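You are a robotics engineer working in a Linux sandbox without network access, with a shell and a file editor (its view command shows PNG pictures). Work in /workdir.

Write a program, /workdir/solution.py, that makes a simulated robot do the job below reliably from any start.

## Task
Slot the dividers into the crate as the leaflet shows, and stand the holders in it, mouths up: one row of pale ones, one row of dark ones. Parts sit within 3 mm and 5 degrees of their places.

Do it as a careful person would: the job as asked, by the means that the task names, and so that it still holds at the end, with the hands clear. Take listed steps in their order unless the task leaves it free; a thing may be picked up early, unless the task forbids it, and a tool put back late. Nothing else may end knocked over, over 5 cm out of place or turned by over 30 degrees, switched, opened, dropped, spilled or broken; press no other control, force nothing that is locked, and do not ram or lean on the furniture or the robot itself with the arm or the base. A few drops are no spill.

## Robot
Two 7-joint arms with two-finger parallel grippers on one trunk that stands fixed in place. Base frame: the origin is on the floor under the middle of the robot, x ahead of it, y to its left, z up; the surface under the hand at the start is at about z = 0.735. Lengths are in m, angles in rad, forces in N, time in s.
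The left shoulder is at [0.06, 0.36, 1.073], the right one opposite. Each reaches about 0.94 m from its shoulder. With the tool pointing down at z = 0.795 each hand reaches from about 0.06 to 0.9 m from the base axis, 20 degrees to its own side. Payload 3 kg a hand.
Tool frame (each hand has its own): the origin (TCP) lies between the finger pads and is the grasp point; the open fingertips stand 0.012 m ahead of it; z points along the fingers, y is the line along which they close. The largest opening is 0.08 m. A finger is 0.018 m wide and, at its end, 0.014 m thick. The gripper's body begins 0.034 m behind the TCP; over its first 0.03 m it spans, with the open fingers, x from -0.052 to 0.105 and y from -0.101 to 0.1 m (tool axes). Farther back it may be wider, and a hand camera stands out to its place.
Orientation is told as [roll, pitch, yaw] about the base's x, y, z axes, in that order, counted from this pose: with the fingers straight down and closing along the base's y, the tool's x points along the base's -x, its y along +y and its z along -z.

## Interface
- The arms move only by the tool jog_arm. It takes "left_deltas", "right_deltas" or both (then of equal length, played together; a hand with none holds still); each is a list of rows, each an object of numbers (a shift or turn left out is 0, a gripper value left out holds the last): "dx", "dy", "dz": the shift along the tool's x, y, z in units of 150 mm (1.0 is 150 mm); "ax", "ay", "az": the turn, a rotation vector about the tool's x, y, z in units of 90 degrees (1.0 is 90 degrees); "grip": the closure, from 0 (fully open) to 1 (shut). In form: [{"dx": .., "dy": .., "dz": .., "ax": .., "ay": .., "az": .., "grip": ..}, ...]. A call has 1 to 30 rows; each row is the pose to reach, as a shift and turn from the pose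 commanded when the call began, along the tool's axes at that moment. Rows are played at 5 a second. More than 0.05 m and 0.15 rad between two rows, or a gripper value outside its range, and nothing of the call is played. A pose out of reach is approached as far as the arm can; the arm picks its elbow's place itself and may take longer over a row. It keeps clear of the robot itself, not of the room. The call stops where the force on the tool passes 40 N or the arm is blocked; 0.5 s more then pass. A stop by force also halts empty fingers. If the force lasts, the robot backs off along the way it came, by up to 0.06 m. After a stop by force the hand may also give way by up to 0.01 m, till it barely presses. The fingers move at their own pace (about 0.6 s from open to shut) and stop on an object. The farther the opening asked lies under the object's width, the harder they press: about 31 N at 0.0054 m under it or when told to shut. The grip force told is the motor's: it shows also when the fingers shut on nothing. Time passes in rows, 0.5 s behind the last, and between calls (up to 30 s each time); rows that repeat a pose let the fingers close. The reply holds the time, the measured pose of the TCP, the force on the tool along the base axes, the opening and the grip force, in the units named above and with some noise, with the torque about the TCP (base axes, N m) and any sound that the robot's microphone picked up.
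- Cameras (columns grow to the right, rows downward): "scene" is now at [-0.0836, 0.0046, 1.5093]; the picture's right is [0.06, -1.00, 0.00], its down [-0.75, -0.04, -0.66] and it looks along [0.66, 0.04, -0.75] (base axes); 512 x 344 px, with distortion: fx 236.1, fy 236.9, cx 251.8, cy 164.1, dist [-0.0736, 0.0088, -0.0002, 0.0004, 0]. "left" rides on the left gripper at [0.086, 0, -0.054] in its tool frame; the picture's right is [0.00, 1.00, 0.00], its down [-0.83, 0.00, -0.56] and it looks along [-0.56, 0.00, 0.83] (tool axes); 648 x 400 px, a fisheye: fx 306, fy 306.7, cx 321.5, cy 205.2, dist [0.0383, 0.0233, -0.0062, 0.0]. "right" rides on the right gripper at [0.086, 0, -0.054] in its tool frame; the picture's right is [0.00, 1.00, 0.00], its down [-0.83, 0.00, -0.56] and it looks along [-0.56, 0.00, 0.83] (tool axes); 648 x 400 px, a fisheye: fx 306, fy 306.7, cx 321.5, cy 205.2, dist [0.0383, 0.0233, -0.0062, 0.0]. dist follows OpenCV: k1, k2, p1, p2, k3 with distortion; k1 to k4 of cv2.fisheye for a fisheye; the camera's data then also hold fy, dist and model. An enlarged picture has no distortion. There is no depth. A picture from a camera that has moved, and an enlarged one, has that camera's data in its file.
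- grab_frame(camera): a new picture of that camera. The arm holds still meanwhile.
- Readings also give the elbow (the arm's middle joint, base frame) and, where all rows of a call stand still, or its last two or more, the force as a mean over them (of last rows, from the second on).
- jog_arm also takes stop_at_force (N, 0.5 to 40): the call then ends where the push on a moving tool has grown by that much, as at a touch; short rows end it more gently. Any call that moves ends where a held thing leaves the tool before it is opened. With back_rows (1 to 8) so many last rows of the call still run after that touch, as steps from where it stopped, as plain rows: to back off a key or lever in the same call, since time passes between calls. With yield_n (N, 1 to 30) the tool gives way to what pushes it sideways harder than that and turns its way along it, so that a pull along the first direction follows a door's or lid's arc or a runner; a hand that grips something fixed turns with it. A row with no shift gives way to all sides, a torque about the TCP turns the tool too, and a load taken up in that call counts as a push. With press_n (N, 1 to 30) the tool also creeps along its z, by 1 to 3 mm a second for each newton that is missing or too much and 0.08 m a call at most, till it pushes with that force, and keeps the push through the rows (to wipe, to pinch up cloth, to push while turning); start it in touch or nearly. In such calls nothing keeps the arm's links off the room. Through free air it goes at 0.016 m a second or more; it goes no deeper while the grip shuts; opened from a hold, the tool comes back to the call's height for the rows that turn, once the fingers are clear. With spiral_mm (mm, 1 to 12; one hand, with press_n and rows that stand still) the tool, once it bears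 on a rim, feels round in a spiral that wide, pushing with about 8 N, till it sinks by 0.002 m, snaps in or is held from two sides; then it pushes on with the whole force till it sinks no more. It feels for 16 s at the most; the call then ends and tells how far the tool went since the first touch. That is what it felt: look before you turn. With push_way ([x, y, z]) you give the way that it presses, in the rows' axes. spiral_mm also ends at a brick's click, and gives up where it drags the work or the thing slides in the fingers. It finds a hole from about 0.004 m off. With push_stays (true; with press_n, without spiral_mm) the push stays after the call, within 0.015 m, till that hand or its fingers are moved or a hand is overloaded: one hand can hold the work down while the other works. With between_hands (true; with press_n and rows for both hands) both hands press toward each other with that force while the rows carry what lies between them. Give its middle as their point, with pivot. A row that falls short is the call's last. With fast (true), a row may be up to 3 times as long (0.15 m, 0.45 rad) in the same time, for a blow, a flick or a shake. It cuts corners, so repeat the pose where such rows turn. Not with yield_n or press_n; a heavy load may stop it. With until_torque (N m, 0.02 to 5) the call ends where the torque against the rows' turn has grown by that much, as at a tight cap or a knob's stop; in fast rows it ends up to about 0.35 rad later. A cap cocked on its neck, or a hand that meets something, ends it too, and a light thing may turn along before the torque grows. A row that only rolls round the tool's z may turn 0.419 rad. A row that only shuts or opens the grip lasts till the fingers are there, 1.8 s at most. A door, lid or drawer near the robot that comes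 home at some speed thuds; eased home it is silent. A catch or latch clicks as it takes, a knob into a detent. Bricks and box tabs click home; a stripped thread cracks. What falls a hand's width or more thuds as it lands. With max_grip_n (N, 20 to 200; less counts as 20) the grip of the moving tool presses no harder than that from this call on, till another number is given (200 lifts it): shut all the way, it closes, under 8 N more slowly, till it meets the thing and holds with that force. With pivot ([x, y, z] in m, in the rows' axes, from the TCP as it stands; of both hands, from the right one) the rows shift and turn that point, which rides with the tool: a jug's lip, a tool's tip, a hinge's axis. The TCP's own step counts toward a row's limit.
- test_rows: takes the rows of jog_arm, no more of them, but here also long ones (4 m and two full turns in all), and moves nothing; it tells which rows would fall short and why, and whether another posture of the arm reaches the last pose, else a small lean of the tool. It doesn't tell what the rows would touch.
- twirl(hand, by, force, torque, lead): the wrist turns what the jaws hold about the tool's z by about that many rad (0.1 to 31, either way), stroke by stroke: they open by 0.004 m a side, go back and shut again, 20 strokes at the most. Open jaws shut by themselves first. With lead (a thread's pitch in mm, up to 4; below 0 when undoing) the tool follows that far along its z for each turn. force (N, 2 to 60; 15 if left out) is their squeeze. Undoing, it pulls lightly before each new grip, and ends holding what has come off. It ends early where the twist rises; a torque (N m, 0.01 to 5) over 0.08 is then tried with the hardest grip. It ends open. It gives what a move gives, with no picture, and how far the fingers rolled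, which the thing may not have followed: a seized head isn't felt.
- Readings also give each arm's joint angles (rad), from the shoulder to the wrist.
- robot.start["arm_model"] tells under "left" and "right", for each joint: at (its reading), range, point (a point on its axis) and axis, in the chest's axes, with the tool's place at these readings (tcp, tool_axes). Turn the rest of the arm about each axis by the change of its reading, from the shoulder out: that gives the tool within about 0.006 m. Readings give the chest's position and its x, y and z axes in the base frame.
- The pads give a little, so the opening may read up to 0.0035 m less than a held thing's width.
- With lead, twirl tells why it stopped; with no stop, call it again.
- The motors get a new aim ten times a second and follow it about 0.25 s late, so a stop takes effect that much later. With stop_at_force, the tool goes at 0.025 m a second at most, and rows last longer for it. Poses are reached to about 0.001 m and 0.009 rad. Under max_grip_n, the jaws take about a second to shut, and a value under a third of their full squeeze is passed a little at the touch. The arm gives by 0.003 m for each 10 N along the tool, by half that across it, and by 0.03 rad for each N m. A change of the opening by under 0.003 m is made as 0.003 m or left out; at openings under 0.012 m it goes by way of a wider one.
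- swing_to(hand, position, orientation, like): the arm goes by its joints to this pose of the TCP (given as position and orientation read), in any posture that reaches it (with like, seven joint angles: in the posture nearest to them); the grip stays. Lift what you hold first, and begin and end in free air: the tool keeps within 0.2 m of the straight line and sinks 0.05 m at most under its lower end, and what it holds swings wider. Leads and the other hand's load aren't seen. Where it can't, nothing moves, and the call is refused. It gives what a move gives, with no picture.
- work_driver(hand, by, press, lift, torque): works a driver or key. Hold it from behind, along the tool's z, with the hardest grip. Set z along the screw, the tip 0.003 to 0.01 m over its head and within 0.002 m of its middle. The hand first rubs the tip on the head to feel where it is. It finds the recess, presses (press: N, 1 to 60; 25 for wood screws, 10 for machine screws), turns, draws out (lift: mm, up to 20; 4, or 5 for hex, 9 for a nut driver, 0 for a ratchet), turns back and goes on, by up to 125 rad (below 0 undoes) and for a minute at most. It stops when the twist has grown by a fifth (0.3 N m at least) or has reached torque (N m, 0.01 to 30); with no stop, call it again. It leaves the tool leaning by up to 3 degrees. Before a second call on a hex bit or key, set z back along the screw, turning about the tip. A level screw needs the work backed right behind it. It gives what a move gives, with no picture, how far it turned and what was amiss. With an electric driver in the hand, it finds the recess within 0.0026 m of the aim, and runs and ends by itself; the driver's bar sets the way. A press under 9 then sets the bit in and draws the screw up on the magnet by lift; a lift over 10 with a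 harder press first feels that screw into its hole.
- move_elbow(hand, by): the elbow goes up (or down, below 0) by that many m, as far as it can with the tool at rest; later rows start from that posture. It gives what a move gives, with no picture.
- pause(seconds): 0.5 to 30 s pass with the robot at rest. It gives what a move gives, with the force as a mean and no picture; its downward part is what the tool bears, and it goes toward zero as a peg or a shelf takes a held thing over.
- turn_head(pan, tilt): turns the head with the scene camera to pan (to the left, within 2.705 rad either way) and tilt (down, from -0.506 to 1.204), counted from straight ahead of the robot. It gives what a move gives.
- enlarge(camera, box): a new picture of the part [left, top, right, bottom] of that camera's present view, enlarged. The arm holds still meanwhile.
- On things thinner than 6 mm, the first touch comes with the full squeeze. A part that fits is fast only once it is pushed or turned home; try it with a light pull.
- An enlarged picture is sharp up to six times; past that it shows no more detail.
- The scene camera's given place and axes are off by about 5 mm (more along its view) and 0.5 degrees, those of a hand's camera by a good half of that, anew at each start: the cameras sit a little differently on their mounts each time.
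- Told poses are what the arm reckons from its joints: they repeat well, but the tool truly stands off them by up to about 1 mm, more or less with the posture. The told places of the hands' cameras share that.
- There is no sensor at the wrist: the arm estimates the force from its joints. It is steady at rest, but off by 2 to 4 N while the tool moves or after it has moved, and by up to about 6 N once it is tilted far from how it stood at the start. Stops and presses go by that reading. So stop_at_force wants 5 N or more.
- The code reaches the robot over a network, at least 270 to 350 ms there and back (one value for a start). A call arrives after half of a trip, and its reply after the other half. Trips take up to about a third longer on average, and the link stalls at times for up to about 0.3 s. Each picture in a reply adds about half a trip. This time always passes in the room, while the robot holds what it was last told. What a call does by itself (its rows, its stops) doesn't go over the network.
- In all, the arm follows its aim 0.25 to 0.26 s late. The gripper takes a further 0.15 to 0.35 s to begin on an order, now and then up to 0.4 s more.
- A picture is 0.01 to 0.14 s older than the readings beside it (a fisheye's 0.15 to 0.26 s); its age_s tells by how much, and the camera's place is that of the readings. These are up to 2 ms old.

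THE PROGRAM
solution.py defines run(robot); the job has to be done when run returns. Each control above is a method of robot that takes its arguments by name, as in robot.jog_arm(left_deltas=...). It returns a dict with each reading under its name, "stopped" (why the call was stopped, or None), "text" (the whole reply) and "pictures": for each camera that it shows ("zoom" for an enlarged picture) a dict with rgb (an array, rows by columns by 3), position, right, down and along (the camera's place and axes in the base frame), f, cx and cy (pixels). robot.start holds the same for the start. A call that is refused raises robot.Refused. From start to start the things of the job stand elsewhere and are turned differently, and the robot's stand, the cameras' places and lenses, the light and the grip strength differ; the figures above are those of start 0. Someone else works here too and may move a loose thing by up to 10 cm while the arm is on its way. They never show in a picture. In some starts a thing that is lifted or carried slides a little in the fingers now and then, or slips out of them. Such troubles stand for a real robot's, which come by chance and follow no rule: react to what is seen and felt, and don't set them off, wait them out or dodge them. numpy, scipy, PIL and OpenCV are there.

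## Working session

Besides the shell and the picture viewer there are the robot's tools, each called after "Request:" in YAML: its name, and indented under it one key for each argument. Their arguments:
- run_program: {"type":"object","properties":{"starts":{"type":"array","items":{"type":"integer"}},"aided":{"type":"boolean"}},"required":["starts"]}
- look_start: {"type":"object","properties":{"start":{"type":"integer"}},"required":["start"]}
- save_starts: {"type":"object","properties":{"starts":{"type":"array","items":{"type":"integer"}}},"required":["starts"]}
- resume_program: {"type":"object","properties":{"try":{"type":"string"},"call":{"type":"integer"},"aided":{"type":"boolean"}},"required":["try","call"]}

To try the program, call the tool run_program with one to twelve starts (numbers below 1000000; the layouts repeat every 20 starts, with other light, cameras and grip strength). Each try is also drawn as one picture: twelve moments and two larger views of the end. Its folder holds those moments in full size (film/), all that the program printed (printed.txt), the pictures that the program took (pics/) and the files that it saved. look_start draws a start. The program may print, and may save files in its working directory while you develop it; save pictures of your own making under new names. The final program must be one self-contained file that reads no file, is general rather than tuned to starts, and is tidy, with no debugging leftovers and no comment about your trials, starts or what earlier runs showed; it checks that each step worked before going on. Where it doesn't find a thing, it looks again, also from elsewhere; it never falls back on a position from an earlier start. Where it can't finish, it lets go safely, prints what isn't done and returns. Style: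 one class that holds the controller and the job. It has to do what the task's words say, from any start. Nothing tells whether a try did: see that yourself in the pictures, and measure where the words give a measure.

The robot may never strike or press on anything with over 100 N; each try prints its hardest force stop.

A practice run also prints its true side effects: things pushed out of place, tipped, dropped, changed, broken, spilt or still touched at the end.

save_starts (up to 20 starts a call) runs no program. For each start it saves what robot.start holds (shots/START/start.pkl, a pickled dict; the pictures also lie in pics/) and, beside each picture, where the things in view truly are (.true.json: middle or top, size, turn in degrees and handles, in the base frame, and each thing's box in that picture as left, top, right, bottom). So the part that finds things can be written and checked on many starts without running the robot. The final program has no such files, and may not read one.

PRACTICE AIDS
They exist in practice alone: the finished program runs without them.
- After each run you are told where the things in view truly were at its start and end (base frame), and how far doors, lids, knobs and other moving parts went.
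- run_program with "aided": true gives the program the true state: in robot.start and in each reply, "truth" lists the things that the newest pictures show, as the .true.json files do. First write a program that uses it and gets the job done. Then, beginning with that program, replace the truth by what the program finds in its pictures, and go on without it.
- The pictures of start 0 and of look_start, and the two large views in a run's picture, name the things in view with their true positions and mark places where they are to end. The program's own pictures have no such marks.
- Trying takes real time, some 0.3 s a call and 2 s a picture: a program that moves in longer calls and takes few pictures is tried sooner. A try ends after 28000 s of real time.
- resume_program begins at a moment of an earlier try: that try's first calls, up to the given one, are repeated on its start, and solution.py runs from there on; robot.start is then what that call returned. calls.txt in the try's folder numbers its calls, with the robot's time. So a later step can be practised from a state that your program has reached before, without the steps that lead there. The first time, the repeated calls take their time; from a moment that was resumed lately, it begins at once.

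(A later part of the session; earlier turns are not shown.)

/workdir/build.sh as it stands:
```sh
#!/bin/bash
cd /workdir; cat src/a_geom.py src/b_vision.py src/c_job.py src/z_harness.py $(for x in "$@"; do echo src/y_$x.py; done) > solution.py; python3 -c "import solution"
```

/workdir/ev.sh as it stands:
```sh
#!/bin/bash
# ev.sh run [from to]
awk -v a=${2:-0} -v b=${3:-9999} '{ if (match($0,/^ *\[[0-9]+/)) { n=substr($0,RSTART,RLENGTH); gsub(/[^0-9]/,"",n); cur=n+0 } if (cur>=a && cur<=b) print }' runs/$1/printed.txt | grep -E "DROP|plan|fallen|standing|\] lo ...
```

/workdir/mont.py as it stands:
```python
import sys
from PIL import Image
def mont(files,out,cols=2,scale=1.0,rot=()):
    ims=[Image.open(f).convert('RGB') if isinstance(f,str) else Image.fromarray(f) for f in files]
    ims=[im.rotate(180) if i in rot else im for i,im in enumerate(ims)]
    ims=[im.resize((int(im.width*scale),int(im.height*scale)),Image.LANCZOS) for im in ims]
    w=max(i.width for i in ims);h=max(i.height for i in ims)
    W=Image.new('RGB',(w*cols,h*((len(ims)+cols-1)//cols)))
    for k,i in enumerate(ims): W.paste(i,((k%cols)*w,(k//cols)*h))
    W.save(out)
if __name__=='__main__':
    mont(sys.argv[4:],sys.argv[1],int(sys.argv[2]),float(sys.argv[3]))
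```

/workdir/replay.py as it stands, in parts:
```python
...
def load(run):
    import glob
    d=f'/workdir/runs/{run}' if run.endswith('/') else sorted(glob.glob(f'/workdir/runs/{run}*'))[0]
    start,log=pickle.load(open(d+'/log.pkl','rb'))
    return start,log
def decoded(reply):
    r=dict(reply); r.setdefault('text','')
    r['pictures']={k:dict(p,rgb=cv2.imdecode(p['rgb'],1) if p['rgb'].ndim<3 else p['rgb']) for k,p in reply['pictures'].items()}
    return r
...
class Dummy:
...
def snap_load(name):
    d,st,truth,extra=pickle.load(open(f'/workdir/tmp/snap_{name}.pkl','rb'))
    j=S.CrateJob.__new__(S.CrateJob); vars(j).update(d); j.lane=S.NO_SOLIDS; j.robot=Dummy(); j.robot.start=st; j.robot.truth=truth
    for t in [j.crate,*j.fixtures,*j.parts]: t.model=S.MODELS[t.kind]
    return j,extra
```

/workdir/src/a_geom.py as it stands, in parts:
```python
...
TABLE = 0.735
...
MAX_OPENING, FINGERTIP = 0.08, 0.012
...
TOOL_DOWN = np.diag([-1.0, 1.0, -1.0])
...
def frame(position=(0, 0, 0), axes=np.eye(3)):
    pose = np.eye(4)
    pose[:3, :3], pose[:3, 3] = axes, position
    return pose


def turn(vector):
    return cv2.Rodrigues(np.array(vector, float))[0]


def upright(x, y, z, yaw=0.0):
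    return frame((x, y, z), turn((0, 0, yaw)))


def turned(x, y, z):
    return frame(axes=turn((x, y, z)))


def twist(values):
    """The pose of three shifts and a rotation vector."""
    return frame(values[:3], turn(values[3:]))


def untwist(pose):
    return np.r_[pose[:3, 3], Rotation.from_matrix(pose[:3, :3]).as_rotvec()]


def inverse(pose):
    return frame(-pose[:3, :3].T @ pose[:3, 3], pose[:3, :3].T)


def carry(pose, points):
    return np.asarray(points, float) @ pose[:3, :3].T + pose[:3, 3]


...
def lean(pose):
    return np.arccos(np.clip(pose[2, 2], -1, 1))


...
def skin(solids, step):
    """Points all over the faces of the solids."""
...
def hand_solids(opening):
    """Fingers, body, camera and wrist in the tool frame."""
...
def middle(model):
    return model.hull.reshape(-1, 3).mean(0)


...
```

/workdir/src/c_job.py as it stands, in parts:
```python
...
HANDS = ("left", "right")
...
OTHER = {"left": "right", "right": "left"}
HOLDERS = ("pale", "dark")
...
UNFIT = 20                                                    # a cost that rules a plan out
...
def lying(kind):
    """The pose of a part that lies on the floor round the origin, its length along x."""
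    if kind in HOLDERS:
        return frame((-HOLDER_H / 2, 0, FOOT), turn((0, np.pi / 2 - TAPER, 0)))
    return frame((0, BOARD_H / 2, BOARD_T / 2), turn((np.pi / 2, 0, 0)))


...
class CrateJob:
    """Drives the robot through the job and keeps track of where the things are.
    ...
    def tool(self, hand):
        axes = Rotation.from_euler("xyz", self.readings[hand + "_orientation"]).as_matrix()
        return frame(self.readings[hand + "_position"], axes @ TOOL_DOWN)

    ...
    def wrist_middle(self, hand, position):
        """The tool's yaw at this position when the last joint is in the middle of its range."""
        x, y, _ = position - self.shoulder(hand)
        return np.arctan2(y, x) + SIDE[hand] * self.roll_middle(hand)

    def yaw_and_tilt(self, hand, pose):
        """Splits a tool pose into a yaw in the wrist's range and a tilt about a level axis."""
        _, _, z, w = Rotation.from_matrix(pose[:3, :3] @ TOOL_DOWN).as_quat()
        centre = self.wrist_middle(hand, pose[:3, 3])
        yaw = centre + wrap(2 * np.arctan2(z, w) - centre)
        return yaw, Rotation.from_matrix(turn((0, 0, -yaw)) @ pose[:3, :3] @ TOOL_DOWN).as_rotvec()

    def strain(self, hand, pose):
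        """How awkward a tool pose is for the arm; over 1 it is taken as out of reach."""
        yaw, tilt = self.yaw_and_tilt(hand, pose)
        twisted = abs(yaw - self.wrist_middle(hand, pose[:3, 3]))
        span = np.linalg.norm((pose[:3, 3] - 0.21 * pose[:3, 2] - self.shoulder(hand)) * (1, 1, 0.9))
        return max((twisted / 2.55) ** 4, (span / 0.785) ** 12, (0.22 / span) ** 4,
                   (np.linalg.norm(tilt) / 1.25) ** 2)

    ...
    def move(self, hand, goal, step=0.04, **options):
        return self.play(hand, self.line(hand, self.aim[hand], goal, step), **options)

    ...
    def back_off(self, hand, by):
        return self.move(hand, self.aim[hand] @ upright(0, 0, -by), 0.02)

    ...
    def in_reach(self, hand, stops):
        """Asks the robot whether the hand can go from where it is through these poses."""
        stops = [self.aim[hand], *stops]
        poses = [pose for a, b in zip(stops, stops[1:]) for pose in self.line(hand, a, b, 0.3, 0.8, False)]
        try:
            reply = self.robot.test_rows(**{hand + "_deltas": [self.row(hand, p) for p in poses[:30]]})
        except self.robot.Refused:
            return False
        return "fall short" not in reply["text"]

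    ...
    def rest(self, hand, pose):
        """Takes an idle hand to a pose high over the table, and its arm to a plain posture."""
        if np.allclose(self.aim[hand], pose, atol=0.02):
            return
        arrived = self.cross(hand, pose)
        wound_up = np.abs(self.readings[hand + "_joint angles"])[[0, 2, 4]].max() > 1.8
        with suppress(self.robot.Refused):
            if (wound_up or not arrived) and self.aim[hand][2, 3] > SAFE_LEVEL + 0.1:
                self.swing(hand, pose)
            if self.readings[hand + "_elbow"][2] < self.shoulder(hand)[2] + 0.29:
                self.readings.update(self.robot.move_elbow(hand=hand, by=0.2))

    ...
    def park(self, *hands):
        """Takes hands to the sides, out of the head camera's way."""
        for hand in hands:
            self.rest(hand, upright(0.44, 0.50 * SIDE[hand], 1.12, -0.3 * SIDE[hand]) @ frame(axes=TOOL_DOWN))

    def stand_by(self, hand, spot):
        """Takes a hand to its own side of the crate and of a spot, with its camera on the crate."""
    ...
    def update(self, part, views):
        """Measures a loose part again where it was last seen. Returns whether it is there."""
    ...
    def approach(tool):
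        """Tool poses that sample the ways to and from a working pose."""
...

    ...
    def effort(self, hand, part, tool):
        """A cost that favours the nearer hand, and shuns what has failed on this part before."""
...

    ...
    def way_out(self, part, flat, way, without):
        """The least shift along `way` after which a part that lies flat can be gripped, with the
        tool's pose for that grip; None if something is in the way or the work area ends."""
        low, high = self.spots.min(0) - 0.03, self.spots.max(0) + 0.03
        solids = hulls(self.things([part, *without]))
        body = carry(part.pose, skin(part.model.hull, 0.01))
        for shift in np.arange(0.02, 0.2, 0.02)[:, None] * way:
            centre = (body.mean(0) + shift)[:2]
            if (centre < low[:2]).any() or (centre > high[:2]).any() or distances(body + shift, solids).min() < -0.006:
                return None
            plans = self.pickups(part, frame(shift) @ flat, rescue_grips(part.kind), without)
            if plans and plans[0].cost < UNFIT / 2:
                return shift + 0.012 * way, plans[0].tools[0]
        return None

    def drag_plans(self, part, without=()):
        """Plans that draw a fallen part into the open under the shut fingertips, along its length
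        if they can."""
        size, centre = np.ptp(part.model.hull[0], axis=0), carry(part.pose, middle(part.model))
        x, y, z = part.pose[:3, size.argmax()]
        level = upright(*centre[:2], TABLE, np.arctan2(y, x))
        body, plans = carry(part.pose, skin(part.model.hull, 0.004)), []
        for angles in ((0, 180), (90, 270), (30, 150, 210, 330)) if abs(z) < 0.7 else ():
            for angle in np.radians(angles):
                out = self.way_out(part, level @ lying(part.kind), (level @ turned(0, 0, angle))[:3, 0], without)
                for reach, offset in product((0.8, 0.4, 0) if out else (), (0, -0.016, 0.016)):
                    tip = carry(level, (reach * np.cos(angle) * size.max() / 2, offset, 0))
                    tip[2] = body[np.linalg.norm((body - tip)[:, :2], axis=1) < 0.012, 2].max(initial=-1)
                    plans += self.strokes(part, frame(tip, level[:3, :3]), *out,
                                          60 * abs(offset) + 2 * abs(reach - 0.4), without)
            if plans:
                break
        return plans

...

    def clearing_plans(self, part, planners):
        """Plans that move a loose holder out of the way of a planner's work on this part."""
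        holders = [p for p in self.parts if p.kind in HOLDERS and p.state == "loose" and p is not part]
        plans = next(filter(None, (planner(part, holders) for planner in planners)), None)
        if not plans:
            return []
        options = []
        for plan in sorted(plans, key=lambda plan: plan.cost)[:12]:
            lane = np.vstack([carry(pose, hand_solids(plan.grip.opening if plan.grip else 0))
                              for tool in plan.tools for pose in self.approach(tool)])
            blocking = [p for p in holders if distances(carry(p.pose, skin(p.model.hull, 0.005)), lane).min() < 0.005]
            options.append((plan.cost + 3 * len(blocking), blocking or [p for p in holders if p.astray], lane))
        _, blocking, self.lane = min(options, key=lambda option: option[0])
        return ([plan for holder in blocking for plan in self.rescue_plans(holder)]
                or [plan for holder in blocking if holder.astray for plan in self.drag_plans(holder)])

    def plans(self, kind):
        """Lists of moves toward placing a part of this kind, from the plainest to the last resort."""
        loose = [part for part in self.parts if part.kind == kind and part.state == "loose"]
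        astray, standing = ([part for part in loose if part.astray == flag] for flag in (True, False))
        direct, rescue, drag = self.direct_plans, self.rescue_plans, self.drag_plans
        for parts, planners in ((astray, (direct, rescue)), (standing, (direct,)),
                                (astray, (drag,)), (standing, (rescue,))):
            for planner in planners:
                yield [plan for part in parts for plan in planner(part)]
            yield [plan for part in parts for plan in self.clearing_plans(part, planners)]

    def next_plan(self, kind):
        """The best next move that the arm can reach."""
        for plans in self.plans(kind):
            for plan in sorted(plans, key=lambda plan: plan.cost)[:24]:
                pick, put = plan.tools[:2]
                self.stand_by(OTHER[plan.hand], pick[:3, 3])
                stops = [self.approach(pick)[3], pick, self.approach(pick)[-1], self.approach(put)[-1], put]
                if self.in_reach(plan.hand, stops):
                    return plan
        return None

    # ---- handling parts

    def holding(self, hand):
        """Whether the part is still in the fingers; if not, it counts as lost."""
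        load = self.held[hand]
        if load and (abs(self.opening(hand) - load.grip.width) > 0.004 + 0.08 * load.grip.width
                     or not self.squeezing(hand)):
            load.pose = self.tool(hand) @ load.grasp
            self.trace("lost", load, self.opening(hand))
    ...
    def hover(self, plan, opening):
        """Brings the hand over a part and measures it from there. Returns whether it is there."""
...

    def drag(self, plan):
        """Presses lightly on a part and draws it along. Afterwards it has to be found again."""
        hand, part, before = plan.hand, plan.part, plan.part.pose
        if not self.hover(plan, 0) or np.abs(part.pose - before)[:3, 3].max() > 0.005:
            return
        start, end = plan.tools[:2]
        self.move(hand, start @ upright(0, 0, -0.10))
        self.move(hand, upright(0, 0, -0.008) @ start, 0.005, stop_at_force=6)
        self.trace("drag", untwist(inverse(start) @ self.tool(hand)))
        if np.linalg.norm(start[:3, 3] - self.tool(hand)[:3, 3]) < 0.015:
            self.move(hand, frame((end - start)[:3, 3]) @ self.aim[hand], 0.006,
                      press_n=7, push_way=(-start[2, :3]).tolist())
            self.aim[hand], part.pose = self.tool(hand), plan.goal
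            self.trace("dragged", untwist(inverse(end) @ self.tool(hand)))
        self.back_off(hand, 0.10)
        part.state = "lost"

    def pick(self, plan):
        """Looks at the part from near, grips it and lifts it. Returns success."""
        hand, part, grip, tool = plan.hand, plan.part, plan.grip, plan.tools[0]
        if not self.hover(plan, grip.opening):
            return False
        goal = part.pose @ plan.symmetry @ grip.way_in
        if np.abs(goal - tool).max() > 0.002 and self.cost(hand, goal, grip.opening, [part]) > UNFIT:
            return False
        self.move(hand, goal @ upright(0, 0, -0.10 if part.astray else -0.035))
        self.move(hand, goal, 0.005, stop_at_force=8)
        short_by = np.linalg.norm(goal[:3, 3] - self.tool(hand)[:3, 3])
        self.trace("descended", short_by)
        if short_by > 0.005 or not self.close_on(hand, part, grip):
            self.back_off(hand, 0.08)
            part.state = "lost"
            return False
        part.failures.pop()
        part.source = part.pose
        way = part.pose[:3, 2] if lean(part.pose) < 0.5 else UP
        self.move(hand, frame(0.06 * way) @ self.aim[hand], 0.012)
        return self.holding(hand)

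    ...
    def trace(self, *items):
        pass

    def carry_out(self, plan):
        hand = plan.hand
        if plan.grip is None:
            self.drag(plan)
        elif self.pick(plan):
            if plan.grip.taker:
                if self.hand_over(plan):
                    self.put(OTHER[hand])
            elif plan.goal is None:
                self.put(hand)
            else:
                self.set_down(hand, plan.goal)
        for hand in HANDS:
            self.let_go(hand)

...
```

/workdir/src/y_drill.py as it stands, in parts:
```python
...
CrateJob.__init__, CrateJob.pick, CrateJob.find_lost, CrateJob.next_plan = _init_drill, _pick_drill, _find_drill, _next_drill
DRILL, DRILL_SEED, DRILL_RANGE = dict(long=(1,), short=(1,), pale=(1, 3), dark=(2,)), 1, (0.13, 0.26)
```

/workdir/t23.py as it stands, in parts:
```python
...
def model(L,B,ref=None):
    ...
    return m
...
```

```bash
cd /workdir && cat > t35.py <<'EOF'
from replay import *
run,a,b,hand=sys.argv[1],int(sys.argv[2]),int(sys.argv[3]),sys.argv[4]
start,log=load(run+'/')
j=S.CrateJob.__new__(S.CrateJob); j.robot=Dummy(); j.robot.start=start; j.readings=dict(start)
for k,(name,kw,rep) in enumerate(log[:b],1):
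    if name!='test_rows': j.readings.update({x:y for x,y in rep.items() if x!='pictures'})
    if k<a: continue
    if name=='test_rows':
        if hand+'_deltas' not in kw: continue
        print(k,'TEST',rep['text'][:0])
        for i,r in enumerate(kw[hand+'_deltas'],1):
            p=j.tool(hand)@S.twist(np.array([r[x] for x in('dx','dy','dz','ax','ay','az')])*np.repeat((0.15,np.pi/2),3))
            yaw,tilt=j.yaw_and_tilt(hand,p)
            print('    ',i,p[:3,3].round(3),'z',p[:3,2].round(2),'tw %.2f strain %.2f'%(yaw-j.wrist_middle(hand,p[:3,3]),j.strain(hand,p)))
    elif hand+'_deltas' in kw or kw.get('hand')==hand:
        p=j.tool(hand); yaw,tilt=j.yaw_and_tilt(hand,p)
        print(k,name,p[:3,3].round(3),'tw %.2f'%(yaw-j.wrist_middle(hand,p[:3,3])),np.round(j.readings[hand+'_joint angles'],2),np.round(j.readings[hand+'_elbow'],2))
EOF
python3 t35.py 022_start52 104 109 right; python3 t35.py 022_start52 129 138 right; python3 t35.py 022_start53 426 430 left;  python3 t35.py 022_start53 453 468 left
```

```text
106 jog_arm [ 0.536 -0.077  0.792] tw -1.32 [ 0.24  0.53  0.27  2.18 -0.29  0.47  0.74] [ 0.28 -0.28  1.31]
107 jog_arm [ 0.538 -0.078  0.888] tw -1.32 [ 0.18  0.31  0.35  2.2  -0.16  0.66  0.65] [ 0.22 -0.3   1.35]
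109 TEST 
     1 [ 0.562 -0.135  0.889] z [-0. -0. -1.] tw -0.42 strain 0.03
     2 [ 0.587 -0.192  0.89 ] z [ 0. -0. -1.] tw 0.48 strain 0.03
     3 [ 0.611 -0.249  0.891] z [ 0. -0. -1.] tw 1.37 strain 0.08
     4 [ 0.636 -0.306  0.892] z [ 0.  0. -1.] tw 2.26 strain 0.62
     5 [ 0.636 -0.306  0.792] z [ 0.  0. -1.] tw 2.26 strain 0.62
     6 [ 0.636 -0.306  0.932] z [ 0.  0. -1.] tw 2.26 strain 0.62
     7 [ 0.605 -0.23   0.932] z [ 0.  0. -1.] tw 1.34 strain 0.08
     8 [ 0.573 -0.154  0.932] z [ 0.  0. -1.] tw 0.41 strain 0.02
     9 [ 0.542 -0.078  0.932] z [ 0.  0. -1.] tw -0.53 strain 0.02
     10 [ 0.511 -0.001  0.932] z [ 0.  0. -1.] tw -1.46 strain 0.11
     11 [ 0.511 -0.001  0.792] z [ 0.  0. -1.] tw -1.45 strain 0.11
129 jog_arm [ 0.408 -0.397  0.837] tw -1.48 [-0.65 -0.01  0.54  2.86 -0.09  0.33  0.78] [ 0.14 -0.37  1.39]
130 jog_arm [ 0.412 -0.394  0.936] tw -1.48 [-0.51 -0.37  0.47  2.82  0.2   0.71  0.57] [ 0.04 -0.3   1.39]
132 TEST 
     1 [ 0.491 -0.378  0.913] z [-0.01 -0.02 -1.  ] tw -1.14 strain 0.06
     2 [ 0.57  -0.362  0.891] z [-0. -0. -1.] tw -0.78 strain 0.03
     3 [ 0.57  -0.362  0.791] z [-0. -0. -1.] tw -0.78 strain 0.03
     4 [ 0.57  -0.362  0.931] z [-0. -0. -1.] tw -0.78 strain 0.03
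     5 [ 0.553 -0.182  0.931] z [-0. -0. -1.] tw -1.13 strain 0.04
     6 [ 0.535 -0.001  0.93 ] z [-0. -0. -1.] tw -1.43 strain 0.10
     7 [ 0.535 -0.002  0.79 ] z [-0. -0. -1.] tw -1.43 strain 0.10
133 jog_arm [ 0.57  -0.362  0.891] tw -0.78 [-0.49  0.21  0.48  2.36 -0.16  0.61  0.11] [ 0.2  -0.39  1.37]
136 jog_arm [ 0.569 -0.361  0.826] tw -0.79 [-0.46  0.37  0.42  2.35 -0.33  0.48  0.24] [ 0.24 -0.41  1.34]
137 jog_arm [ 0.569 -0.361  0.791] tw -0.78 [-0.41  0.46  0.36  2.33 -0.4   0.41  0.29] [ 0.26 -0.42  1.32]
138 jog_arm [ 0.569 -0.361  0.791] tw -0.78 [-0.41  0.46  0.36  2.33 -0.4   0.41  0.29] [ 0.26 -0.42  1.32]
426 jog_arm [0.436 0.391 0.774] tw -1.66 [ 0.29  0.31 -0.23  2.76  0.51  0.06 -2.8 ] [0.23 0.33 1.35]
427 jog_arm [0.436 0.391 0.774] tw -1.66 [ 0.29  0.31 -0.23  2.76  0.51  0.06 -2.8 ] [0.23 0.33 1.35]
428 jog_arm [0.431 0.388 0.873] tw -1.65 [ 0.63 -0.14 -0.76  2.83 -0.35  0.39 -2.17] [0.1  0.4  1.39]
430 TEST 
     1 [0.447 0.403 0.87 ] z [ 0.03  0.19 -0.98] tw -1.06 strain 0.11
     2 [0.463 0.419 0.866] z [-0.14  0.29 -0.95] tw -0.46 strain 0.07
     3 [0.479 0.435 0.863] z [-0.4  0.2 -0.9] tw 0.13 strain 0.14
     4 [0.495 0.451 0.86 ] z [-0.55 -0.09 -0.83] tw 0.73 strain 0.23
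     5 [0.51  0.467 0.857] z [-0.47 -0.47 -0.75] tw 1.34 strain 0.34
     6 [0.464 0.42  0.782] z [-0.47 -0.47 -0.75] tw 1.42 strain 0.34
     7 [0.464 0.42  0.922] z [-0.47 -0.47 -0.75] tw 1.42 strain 0.34
     8 [0.462 0.412 0.932] z [-0.39 -0.13 -0.91] tw 0.97 strain 0.12
     9 [0.46  0.405 0.943] z [-0.12  0.02 -0.99] tw 0.51 strain 0.07
     10 [0.458 0.398 0.954] z [ 0.14 -0.11 -0.98] tw 0.06 strain 0.11
     11 [0.456 0.39  0.964] z [ 0.21 -0.41 -0.89] tw -0.39 strain 0.15
     12 [0.454 0.383 0.975] z [-0.   -0.71 -0.71] tw -0.84 strain 0.39
     13 [0.454 0.383 0.835] z [ 0.   -0.71 -0.71] tw -0.84 strain 0.39
453 jog_arm [0.412 0.369 0.772] tw -1.59 [ 0.37  0.29 -0.22  2.82  0.56  0.02 -2.76] [0.22 0.32 1.35]
454 jog_arm [0.412 0.369 0.772] tw -1.59 [ 0.37  0.29 -0.22  2.82  0.56  0.02 -2.76] [0.22 0.32 1.35]
455 jog_arm [0.409 0.365 0.872] tw -1.58 [ 0.87 -0.27 -1.01  2.88 -0.66  0.45 -1.88] [0.09 0.44 1.39]
457 TEST 
     1 [0.429 0.385 0.869] z [ 0.03  0.19 -0.98] tw -1.01 strain 0.13
     2 [0.449 0.406 0.866] z [-0.15  0.29 -0.95] tw -0.43 strain 0.07
     3 [0.47  0.426 0.863] z [-0.4   0.2  -0.89] tw 0.16 strain 0.14
     4 [0.49  0.447 0.86 ] z [-0.56 -0.09 -0.82] tw 0.74 strain 0.23
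     5 [0.511 0.467 0.856] z [-0.48 -0.47 -0.74] tw 1.34 strain 0.35
     6 [0.463 0.42  0.782] z [-0.48 -0.47 -0.74] tw 1.42 strain 0.35
     7 [0.463 0.419 0.922] z [-0.48 -0.47 -0.74] tw 1.42 strain 0.35
     8 [0.461 0.412 0.933] z [-0.4  -0.13 -0.91] tw 0.97 strain 0.12
     9 [0.459 0.405 0.944] z [-0.13  0.02 -0.99] tw 0.52 strain 0.07
     10 [0.458 0.398 0.954] z [ 0.14 -0.1  -0.98] tw 0.06 strain 0.11
     11 [0.456 0.391 0.965] z [ 0.21 -0.41 -0.89] tw -0.39 strain 0.15
     12 [0.455 0.383 0.976] z [-0.   -0.71 -0.71] tw -0.85 strain 0.39
     13 [0.455 0.383 0.836] z [-0.   -0.71 -0.71] tw -0.85 strain 0.39
458 jog_arm [0.491 0.447 0.896] tw 0.77 [ 0.52  0.39 -0.74  2.13  0.22  1.34 -0.2 ] [0.24 0.32 1.34]
459 jog_arm [0.51  0.467 0.886] tw 1.34 [ 0.34  0.55 -0.75  1.98  0.57  1.55  0.06] [0.28 0.34 1.31]
462 jog_arm [0.51  0.466 0.857] tw 1.34 [ 0.32  0.6  -0.72  1.98  0.6   1.49  0.04] [0.29 0.34 1.3 ]
463 jog_arm [0.463 0.419 0.783] tw 1.42 [ 0.39  0.64 -0.66  2.17  0.71  1.29 -0.03] [0.3  0.32 1.29]
464 jog_arm [0.463 0.419 0.783] tw 1.43 [ 0.39  0.64 -0.66  2.18  0.72  1.29 -0.02] [0.3  0.32 1.29]
465 jog_arm [0.463 0.419 0.842] tw 1.43 [ 0.46  0.49 -0.75  2.21  0.62  1.36  0.05] [0.27 0.32 1.32]
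466 jog_arm [0.458 0.393 0.989] tw -0.18 [ 0.75 -0.68 -1.02  2.78 -0.44  0.63 -0.74] [-0.01  0.52  1.35]
467 jog_arm [0.455 0.383 0.981] tw -0.84 [ 1.08 -1.07 -1.46  2.59 -0.35  0.97 -1.5 ] [0.   0.64 1.23]
```

```bash
cd /workdir && python3 - <<'EOF'
p='src/c_job.py'; s=open(p).read()
a=s.index('    def next_plan('); b=s.index('    # ---- handling parts')
s=s[:a]+'''    def feasible(self, plan):
        """Whether the arm can reach all of a plan, once the other hand has made room."""
        pick, put = plan.tools[:2]
        self.stand_by(OTHER[plan.hand], pick[:3, 3])
        return self.in_reach(plan.hand, [self.approach(pick)[3], pick, self.approach(pick)[-1],
                                         self.approach(put)[-1], put])

    def next_plan(self, kind):
        """The best next move that an arm can reach, as it stands or else from a plain posture."""
        for plans in filter(None, self.plans(kind)):
            for _ in range(2):
                plan = next(filter(self.feasible, sorted(plans, key=lambda plan: plan.cost)[:24]), None)
                if plan:
                    return plan
                self.park(*HANDS)
        return None

'''+s[b:]
open(p,'w').write(s)
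EOF
grep -l "dragged" runs/*/printed.txt | while read f; do r=$(basename $(dirname $f)); echo "== $r"; W=120 ./ev.sh $r | grep -E "fallen|drag|force" | head -14; done 2>/dev/null | sed -E 's/ fit\[.*//' | head -70
```

```text
== 015_start1
[43] drag m[0.2,0.3,3.6,-2,-2,-0.2]
[44] dragged m[0.4,-0.5,12.5,-0,-2,-0.2]
[66] fallen long(0.405,0.142,0.758 y104 l94.7 t94)
== 016_start16
[69] fallen long(0.484,0.057,0.778 y-96.7 l89.1 t89)
[112] drag m[0.2,1.2,0.2,2,-5,7.9]
[113] dragged m[-1.5,1.3,19.3,-3,-7,9.9]
[135] fallen long(0.489,0.058,0.778 y85.2 l89.4 t89)
[142] drag m[1.7,0.2,0.8,9,-0,-6.6]
[143] dragged m[1.6,0.4,19.9,7,5,-5.7]
[165] fallen long(0.493,0.059,0.778 y-93.1 l90.5 t90)
[257] fallen short(0.516,-0.159,0.742 y-160.6 l98.9 t100)
[346] drag m[-1.7,0.2,-5.4,1.3,1,-3.6]
   [347] TEXT ['stops so far: 1,the hardest at 40 N','stop 22 (right hand): force at 40 N 
[347] dragged m[-3.5,-11.4,0.2,1.3,1,-3.6]
[368] fallen short(0.614,-0.124,0.737 y-159.9 l90.1 t90)
[403] fallen short(0.638,-0.117,0.741 y-149.2 l93 t93)
== 016_start25
[69] fallen long(0.400,-0.101,0.737 y-91.5 l90.1 t90)
[111] drag m[-0.1,-0.8,-1.1,3,-3,-0.4]
   [112] TEXT ['stops so far: 1,the hardest at 40 N','stop 8 (right hand): force at 40 N 
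[112] dragged m[0.2,66.3,-1.1,-2,-2,-0.4]
[134] fallen long(0.402,-0.083,0.737 y-91.6 l89.7 t90)
[143] drag m[-0.3,-0.2,-0.8,-6,2,-0]
[144] dragged m[-0.2,2.1,-0.7,-7,2,-1]
[171] fallen long(0.404,-0.018,0.737 y-91.4 l89.6 t90)
[250] fallen short(0.718,-0.193,0.768 y101 l135.8 t0)
   [312] TEXT ['stops so far: 2,the hardest at 40 N','stop 1 (right hand): force at 40 N 
[357] fallen short(0.706,-0.004,0.756 y98.1 l46.3 t0)
== 016_start3
[79] fallen long(0.507,0.095,0.737 y94.7 l89.8 t90)
[120] drag m[-2.6,-0.4,-4.8,4,-6,2.7]
[121] dragged m[-3.5,1,-5.1,1.7,-5,0.9]
[144] fallen long(0.502,0.137,0.738 y94.8 l89.8 t90)
[222] fallen short(0.651,-0.243,0.764 y179 l90.6 t90)
== 018_start14
[69] fallen long(0.444,0.104,0.754 y84.9 l52.9 t53)
[94] drag m[-2.4,0.5,9.3,-1,-4,-6.8]
[95] dragged m[-2.3,1.5,16.2,2,-9,-9.7]
[118] fallen long(0.449,0.102,0.738 y84.6 l89.9 t90)
[126] drag m[-2.3,-0.7,-4.3,4.6,-1,-1.6]
[127] dragged m[-3.2,-0,-4.5,0.6,1,-1.6]
[151] fallen long(0.442,0.032,0.738 y84.8 l89.8 t90)
[158] drag m[-1,0.7,-0.8,3,0,0.8]
[159] dragged m[-1.7,3.4,-0.6,-0,-1,-1.2]
[182] fallen long(0.440,0.001,0.739 y84.4 l89.9 t90)
[189] drag m[-0.5,0.4,0.3,0,-2,0.8]
[190] dragged m[0.1,1.1,0.5,-2,-2,0.8]
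[212] fallen long(0.437,-0.031,0.738 y84.1 l90.2 t90)
   [221] TEXT ['stop 23 (right hand): force at 40 N 
== 018_start21
[121] fallen short(0.581,-0.085,0.739 y-171 l89.9 t90)
[208] drag m[-1.7,1.3,-3,1,5,2.8]
[209] dragged m[-2.8,2.9,-3.6,-5,-1,0]
[231] fallen short(0.512,-0.097,0.739 y-171.3 l90 t90)
[368] fallen pale(0.622,0.520,0.766 y63.1 l86.9 t87)
== 018_start7
[69] fallen long(0.499,0.092,0.762 y97.7 l20.6 t20)
[110] drag m[0.4,-3.3,5.2,-3,1,-2.6]
[111] dragged m[-1.1,-6.2,12.6,-12,-0.5,4.3]
[134] fallen long(0.501,0.097,0.763 y97.7 l15.3 t15)
[141] drag m[2.7,-0.4,7.4,2.5,3,-1.4]
[142] dragged m[7.3,-1.4,19.2,3.8,-2,-0.5]
[164] fallen long(0.502,0.098,0.763 y97.5 l13.6 t14)
[171] drag m[3.2,1.6,10.1,-4.2,-1,-3.2]
[172] dragged m[6.7,-1.6,18.6,2.8,-3,-3.1]
[194] fallen long(0.503,0.099,0.764 y97.4 l11.7 t12)
[202] drag m[-1.8,-0.9,6.8,0,3,-0.1]
[203] dragged m[-6.8,4,19.1,-8.6,4,-1]
```

```bash
cd /workdir && cp src/c_job.py tmp/c_job_drag.py && python3 - <<'EOF'
p='src/c_job.py'; s=open(p).read()
def rep(a,b,n=1):
    global s
    assert s.count(a)==n,(s.count(a),a)
    s=s.replace(a,b)
a=s.index('    def drag_plans('); b=s.index('    def clearing_plans(')
s=s[:a]+'''    def push_plans(self, part, without=()):
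        """Plans that push a fallen part into the open with the shut fingertips, along its length
        if they can."""
        size, centre = np.ptp(part.model.hull[0], axis=0), carry(part.pose, middle(part.model))
        x, y, z = part.pose[:3, size.argmax()]
        level, plans = upright(*centre[:2], TABLE, np.arctan2(y, x)), []
        for angles in ((0, 180), (90, 270), (30, 150, 210, 330)) if abs(z) < 0.7 else ():
            for track in (level @ turned(0, 0, angle) for angle in np.radians(angles)):
                out = self.way_out(part, level @ lying(part.kind), track[:3, 0], without)
                for offset in (0, -0.018, 0.018) if out else ():
                    plans += self.strokes(part, track @ upright(0, offset, 0), *out, 100 * abs(offset), without)
            if plans:
                break
        return plans

    def strokes(self, part, track, shift, then, extra, without):
        """All fit ways to set the fingertips behind a part and push it by `shift`, along the x axis
        of a track on the table."""
        body = carry(inverse(track) @ part.pose, skin(part.model.hull, 0.003))
        body = body[np.abs(body[:, 1]) < 0.012]
        rear = body[body[:, 0] < body[:, 0].min() + 0.005]
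        touch = np.array([rear[:, 0].min() - 0.006, 0, max(rear[:, 2].mean() - 0.003, 0.001)])
        tips, plans = hand_solids(0)[[4, 6]].reshape(-1, 3), []
        for yaw, tilt in product(np.arange(4) * np.pi / 2, ((0, 0), (-0.4, 0), (0.4, 0), (0, -0.4), (0, 0.4))):
            axes = turn((*tilt, 0)) @ turn((0, 0, yaw)) @ TOOL_DOWN
            x, _, z = (tips @ axes.T).T
            start = track @ frame(touch - (x.max(), FINGERTIP * axes[1, 2], z.min()), axes)
            stroke = [frame(s * (shift + 0.006 * track[:3, 0])) @ start for s in (0.33, 0.67, 1)]
            for hand in HANDS:
                cost = max(self.cost(hand, start, 0, without), *(self.cost(hand, tool, 0, [part, *without]) for tool in stroke))
                cost += extra + 20 * np.linalg.norm(shift) + 4 * np.linalg.norm(tilt) + self.effort(hand, part, start)
                if cost < UNFIT:
                    plans.append(Record(cost=cost, hand=hand, part=part, grip=None,
                                        tools=[start, stroke[-1], then], goal=frame(shift) @ part.pose))
        return plans

'''+s[b:]
a=s.index('    def drag('); b=s.index('    def pick(')
s=s[:a]+'''    def push(self, plan):
        """Pushes a part along gently. Afterwards it has to be found again."""
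        hand, part, before = plan.hand, plan.part, plan.part.pose
        if not self.hover(plan, 0) or np.abs(part.pose - before)[:3, 3].max() > 0.003:
            return
        start, end = plan.tools[:2]
        self.move(hand, start @ upright(0, 0, -0.10))
        self.move(hand, start, 0.005, stop_at_force=8)
        self.trace("push", untwist(inverse(start) @ self.tool(hand)))
        if np.linalg.norm(start[:3, 3] - self.tool(hand)[:3, 3]) < 0.003:
            self.move(hand, end, 0.005, stop_at_force=10)
            shift = (self.tool(hand) - start)[:3, 3]
            part.pose = frame(shift) @ part.pose
            self.trace("pushed", untwist(inverse(end) @ self.tool(hand)))
            self.move(hand, frame(-0.05 * shift) @ self.aim[hand])
        self.back_off(hand, 0.10)
        part.state = "lost"

'''+s[b:]
s=s.replace('drag_plans','push_plans').replace('direct, rescue, drag =','direct, rescue, push =').replace('(drag,)','(push,)').replace('self.drag(plan)','self.push(plan)')
assert 'drag' not in s
open(p,'w').write(s)
EOF
./build.sh; sed -i 's/|drag|/|drag|push|/' ev.sh
for x in 015_start1 016_start16 016_start25 016_start3 018_start14 018_start21 018_start7; do echo $x $(ls runs/$x | grep snap | sed -E 's/snap_|.pkl//g' | sort -n | head -16| tr '\n' ' '); done
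```

```text
015_start1 r0 r19 r37 r66
016_start16 48 69 87 105 114 135 144 165 236 257 290 323 340 348 368 381
016_start25 48 69 87 104 113 134 145 171 229 250 283 304 336 357
016_start3 48 79 97 114 122 144 202 222 250 255
018_start14 48 69 87 96 118 128 151 160 182 191 212 214 223 245 253 274
018_start21 45 100 121 149 184 201 210 231 236 300 348 368 503 572 613 645
018_start7 48 69 87 104 112 134 143 164 173 194 204 227 236 256 263 273
```

```bash
cd /workdir && for x in 015_start1:r37 016_start16:105 016_start16:340 016_start25:104 016_start3:114 018_start14:87 018_start14:118 018_start14:245 018_start14:274 018_start21:201 018_start7:104 018_start7:194; do cp runs/${x%:*}/snap_${x#*:}.pkl tmp/snap_p_${x%:*}_${x#*:}.pkl; done
cat > t36.py <<'EOF'
from replay import *
import time
for name in sys.argv[1:]:
    j,_=snap_load(name)
    for p in [p for p in j.parts if p.astray and p.state=='loose']:
        t=time.time()
        pl=sorted(j.push_plans(p),key=lambda q:q.cost)
        print(name,p.kind,S.carry(p.pose,S.middle(p.model)).round(3),'lean',round(np.degrees(S.lean(p.pose))),len(pl),round(time.time()-t),'s',end=' ')
        if pl:
            q=pl[0]; print(q.hand,round(q.cost,1),q.tools[0][:3,3].round(3),q.tools[0][:3,2].round(2),'by',(q.tools[1]-q.tools[0])[:2,3].round(3),flush=True)
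        else: print('none; clearing',len(j.clearing_plans(p,(j.push_plans,))),flush=True)
EOF
export OPENBLAS_NUM_THREADS=1; N=$(ls tmp | grep '^snap_p_' | sed -E 's/snap_|.pkl//g'); python3 t36.py $(echo "$N" | head -6) > tmp/a.txt 2>&1 & python3 t36.py $(echo "$N" | tail -n +7) > tmp/b.txt 2>&1; wait; cat tmp/a.txt tmp/b.txt
```

```text
p_015_start1_r37 long [0.414 0.103 0.754] lean 91 1 31 s right 7.5 [0.375 0.051 0.765] [ 0.37 -0.11 -0.92] by [0.022 0.075]
p_016_start16_105 long [0.484 0.057 0.778] lean 89 12 6 s right 6.1 [ 0.464 -0.114  0.823] [-0.05 -0.39 -0.92] by [0.011 0.097]
p_016_start16_340 short [ 0.516 -0.159  0.742] lean 99 0 33 s none; clearing 14
p_016_start25_104 long [ 0.4   -0.101  0.737] lean 90 0 38 s none; clearing 20
p_016_start3_114 long [0.507 0.095 0.737] lean 90 2 7 s right 5.6 [ 0.521 -0.08   0.753] [ 0.03 -0.39 -0.92] by [-0.005  0.058]
p_018_start14_118 long [0.449 0.102 0.738] lean 90 0 32 s none; clearing 20
p_018_start14_245 long [ 0.434 -0.062  0.739] lean 90 0 34 s none; clearing 3
p_018_start14_274 long [ 0.423 -0.152  0.738] lean 90 13 12 s right 4.9 [ 0.474 -0.159  0.753] [ 0.39 -0.05 -0.92] by [-0.038  0.005]
p_018_start14_87 long [0.444 0.104 0.754] lean 53 0 30 s none; clearing 20
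p_018_start21_201 short [ 0.581 -0.085  0.739] lean 90 0 29 s none; clearing 0
p_018_start7_104 long [0.499 0.092 0.762] lean 21 0 24 s none; clearing 20
p_018_start7_194 long [0.503 0.099 0.764] lean 12 0 31 s none; clearing 40
```

```bash
cd /workdir && python3 - <<'EOF'
p='src/c_job.py'; s=open(p).read()
a=s.index('    def push_plans('); b=s.index('    def clearing_plans(')
s=s[:a]+'''    def push_plans(self, part, without=()):
        """Plans that push a fallen part into the open with the shut fingertips, along its length
        if they can."""
        size, centre = np.ptp(part.model.hull[0], axis=0), carry(part.pose, middle(part.model))
        x, y, z = part.pose[:3, size.argmax()]
        level, plans = upright(*centre[:2], TABLE, np.arctan2(y, x)), []
        for angles in ((0, 180), (90, 270), (30, 150, 210, 330)) if abs(z) < 0.7 else ():
            for track in (level @ turned(0, 0, angle) for angle in np.radians(angles)):
                out = self.way_out(part, level @ lying(part.kind), track[:3, 0], without)
                for extra, spot, on_top in self.touches(part, track) if out else ():
                    plans += self.strokes(part, spot, on_top, *out, extra, without)
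            if plans:
                break
        return plans

    @staticmethod
    def touches(part, track):
        """(cost, frame, whether on top) for the spots from which fingertips can move a part along
        a track's x axis: behind it, or on it as long as friction can be trusted to take it along."""
        body = carry(inverse(track) @ part.pose, skin(part.model.hull, 0.003))
        flat = body[:, 2].max() < np.ptp(part.model.hull[0], axis=0).min() + 0.008
        for y in (0, -0.017, 0.017):
            x, _, z = body[np.abs(body[:, 1] - y) < 0.012].T
            height = max(z[x < x.min() + 0.005].mean() - 0.003, 0.001)
            yield 80 * abs(y), track @ upright(x.min() - 0.006, y, height), False
            for at in x.max() * np.array([0.45, 0.85, 0.05]) if flat or len(part.failures) < 2 else ():
                yield 4 + 80 * abs(y), track @ upright(at, y, z[np.abs(x - at + 0.01) < 0.014].max()), True

    def strokes(self, part, spot, on_top, shift, then, extra, without):
        """All fit ways to set the fingertips' front edge on a spot and move them by `shift`."""
        plans = []
        for yaw, tilt in product(np.arange(4) * np.pi / 2, ((0, 0), (-0.37, 0), (0.37, 0), (0, -0.37), (0, 0.37))):
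            axes = turn((*tilt, 0)) @ turn((0, 0, yaw)) @ TOOL_DOWN
            x, _, z = axes @ hand_solids(0)[[4, 6]].reshape(-1, 3).T
            start = spot @ frame((-x.max(), -FINGERTIP * axes[1, 2], -z.min()), axes)
            end = frame(shift) @ start
            for hand in HANDS:
                cost = self.cost(hand, start, 0, [part, *without] if on_top else without)
                for share in (1, 0.67, 0.33) if cost < UNFIT else ():
                    cost = max(cost, self.cost(hand, frame(share * shift) @ start, 0, [part, *without]))
                cost += extra + 20 * np.linalg.norm(shift) + 4 * np.linalg.norm(tilt) + self.effort(hand, part, start)
                if cost < UNFIT:
                    plans.append(Record(cost=cost, hand=hand, part=part, grip=None, on_top=on_top,
                                        tools=[start, end, then]))
        return plans

'''+s[b:]
a=s.index('    def push('); b=s.index('    def pick(')
s=s[:a]+'''    def push(self, plan):
        """Moves a part along gently with the fingertips. Afterwards it has to be found again."""
        hand, part, before = plan.hand, plan.part, plan.part.pose
        if not self.hover(plan, 0) or np.abs(part.pose - before)[:3, 3].max() > 0.004:
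            return
        start, end = plan.tools[:2]
        press = dict(press_n=7, push_way=(-start[2, :3]).tolist()) if plan.on_top else {}
        self.move(hand, start @ upright(0, 0, -0.10))
        self.move(hand, upright(0, 0, -0.008 * plan.on_top) @ start, 0.005, stop_at_force=7)
        self.trace("push", plan.on_top, untwist(inverse(start) @ self.tool(hand)))
        if self.tool(hand)[2, 3] < start[2, 3] + 0.003 + 0.01 * plan.on_top:
            self.move(hand, frame((end - start)[:3, 3]) @ self.aim[hand], 0.005, stop_at_force=12, **press)
            self.aim[hand] = self.tool(hand)
            part.pose = upright(*(self.aim[hand] - start)[:2, 3], 0) @ part.pose
            self.trace("pushed", untwist(inverse(end) @ self.tool(hand)))
        self.move(hand, frame(0.004 * (start - end)[:3, 3] / np.linalg.norm(start - end)) @ self.aim[hand])
        self.back_off(hand, 0.10)
        part.state = "lost"

'''+s[b:]
s=s.replace("return shift + 0.012 * way, plans[0].tools[0]","return shift + 0.015 * way, plans[0].tools[0]")
open(p,'w').write(s)
EOF
./build.sh; sed -i "s/print(q.hand,round/print('top' if q.on_top else 'behind',q.hand,round/" t36.py
export OPENBLAS_NUM_THREADS=1; N=$(ls tmp | grep '^snap_p_' | sed -E 's/snap_|.pkl//g'); python3 t36.py $(echo "$N" | head -6) > tmp/a.txt 2>&1 & python3 t36.py $(echo "$N" | tail -n +7) > tmp/b.txt 2>&1; wait; cat tmp/a.txt tmp/b.txt
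```

```text
p_015_start1_r37 long [0.414 0.103 0.754] lean 91 114 8 s top left 6.5 [0.387 0.215 0.783] [ 0.  0. -1.] by [-0.013  0.053]
p_016_start16_105 long [0.484 0.057 0.778] lean 89 64 5 s behind right 6.2 [ 0.464 -0.114  0.822] [-0.04 -0.36 -0.93] by [0.011 0.094]
p_016_start16_340 short [ 0.516 -0.159  0.742] lean 99 1 5 s top right 11.3 [ 0.566 -0.146  0.761] [-0.12  0.34 -0.93] by [0.108 0.038]
p_016_start25_104 long [ 0.4   -0.101  0.737] lean 90 46 9 s top right 8.2 [ 0.4   -0.108  0.752] [ 0.  0. -1.] by [0.003 0.095]
p_016_start3_114 long [0.507 0.095 0.737] lean 90 36 8 s behind right 5.5 [ 0.521 -0.079  0.752] [ 0.03 -0.36 -0.93] by [-0.004  0.055]
p_018_start14_118 long [0.449 0.102 0.738] lean 90 22 8 s top right 8.9 [ 0.434 -0.012  0.756] [ 0.36 -0.03 -0.93] by [-0.007 -0.075]
p_018_start14_245 long [ 0.434 -0.062  0.739] lean 90 22 9 s behind left 6.5 [0.45  0.109 0.751] [ 0.36 -0.04 -0.93] by [-0.011 -0.094]
p_018_start14_274 long [ 0.423 -0.152  0.738] lean 90 30 4 s top right 9.5 [ 0.418 -0.158  0.756] [ 0.36 -0.05 -0.93] by [0.014 0.114]
p_018_start14_87 long [0.444 0.104 0.754] lean 53 56 7 s top left 7.3 [0.444 0.106 0.777] [ 0.  0. -1.] by [-0.005 -0.055]
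p_018_start21_201 short [ 0.581 -0.085  0.739] lean 90 5 5 s top left 10.4 [ 0.531 -0.097  0.756] [-0.06  0.36 -0.93] by [-0.074 -0.012]
p_018_start7_104 long [0.499 0.092 0.762] lean 21 14 7 s top left 9.2 [0.478 0.087 0.771] [ 0.36  0.05 -0.93] by [-0.007  0.054]
p_018_start7_194 long [0.503 0.099 0.764] lean 12 0 32 s none; clearing 40
```

```bash
cd /workdir && python3 - <<'EOF'
p='src/y_drill.py'; s=open(p).read()
a=s.index('DRILL, DRILL_SEED')
s=s[:a]+'''DRILL, DRILL_SEED, DRILL_RANGE = dict(long=(1,), short=(1, 3)), 5, (0.10, 0.215)
_fill = CrateJob.fill
CrateJob.fill = lambda job, kinds: kinds == HOLDERS or _fill(job, kinds)
'''
open(p,'w').write(s)
EOF
./build.sh drill
```

```text
(no output)
```

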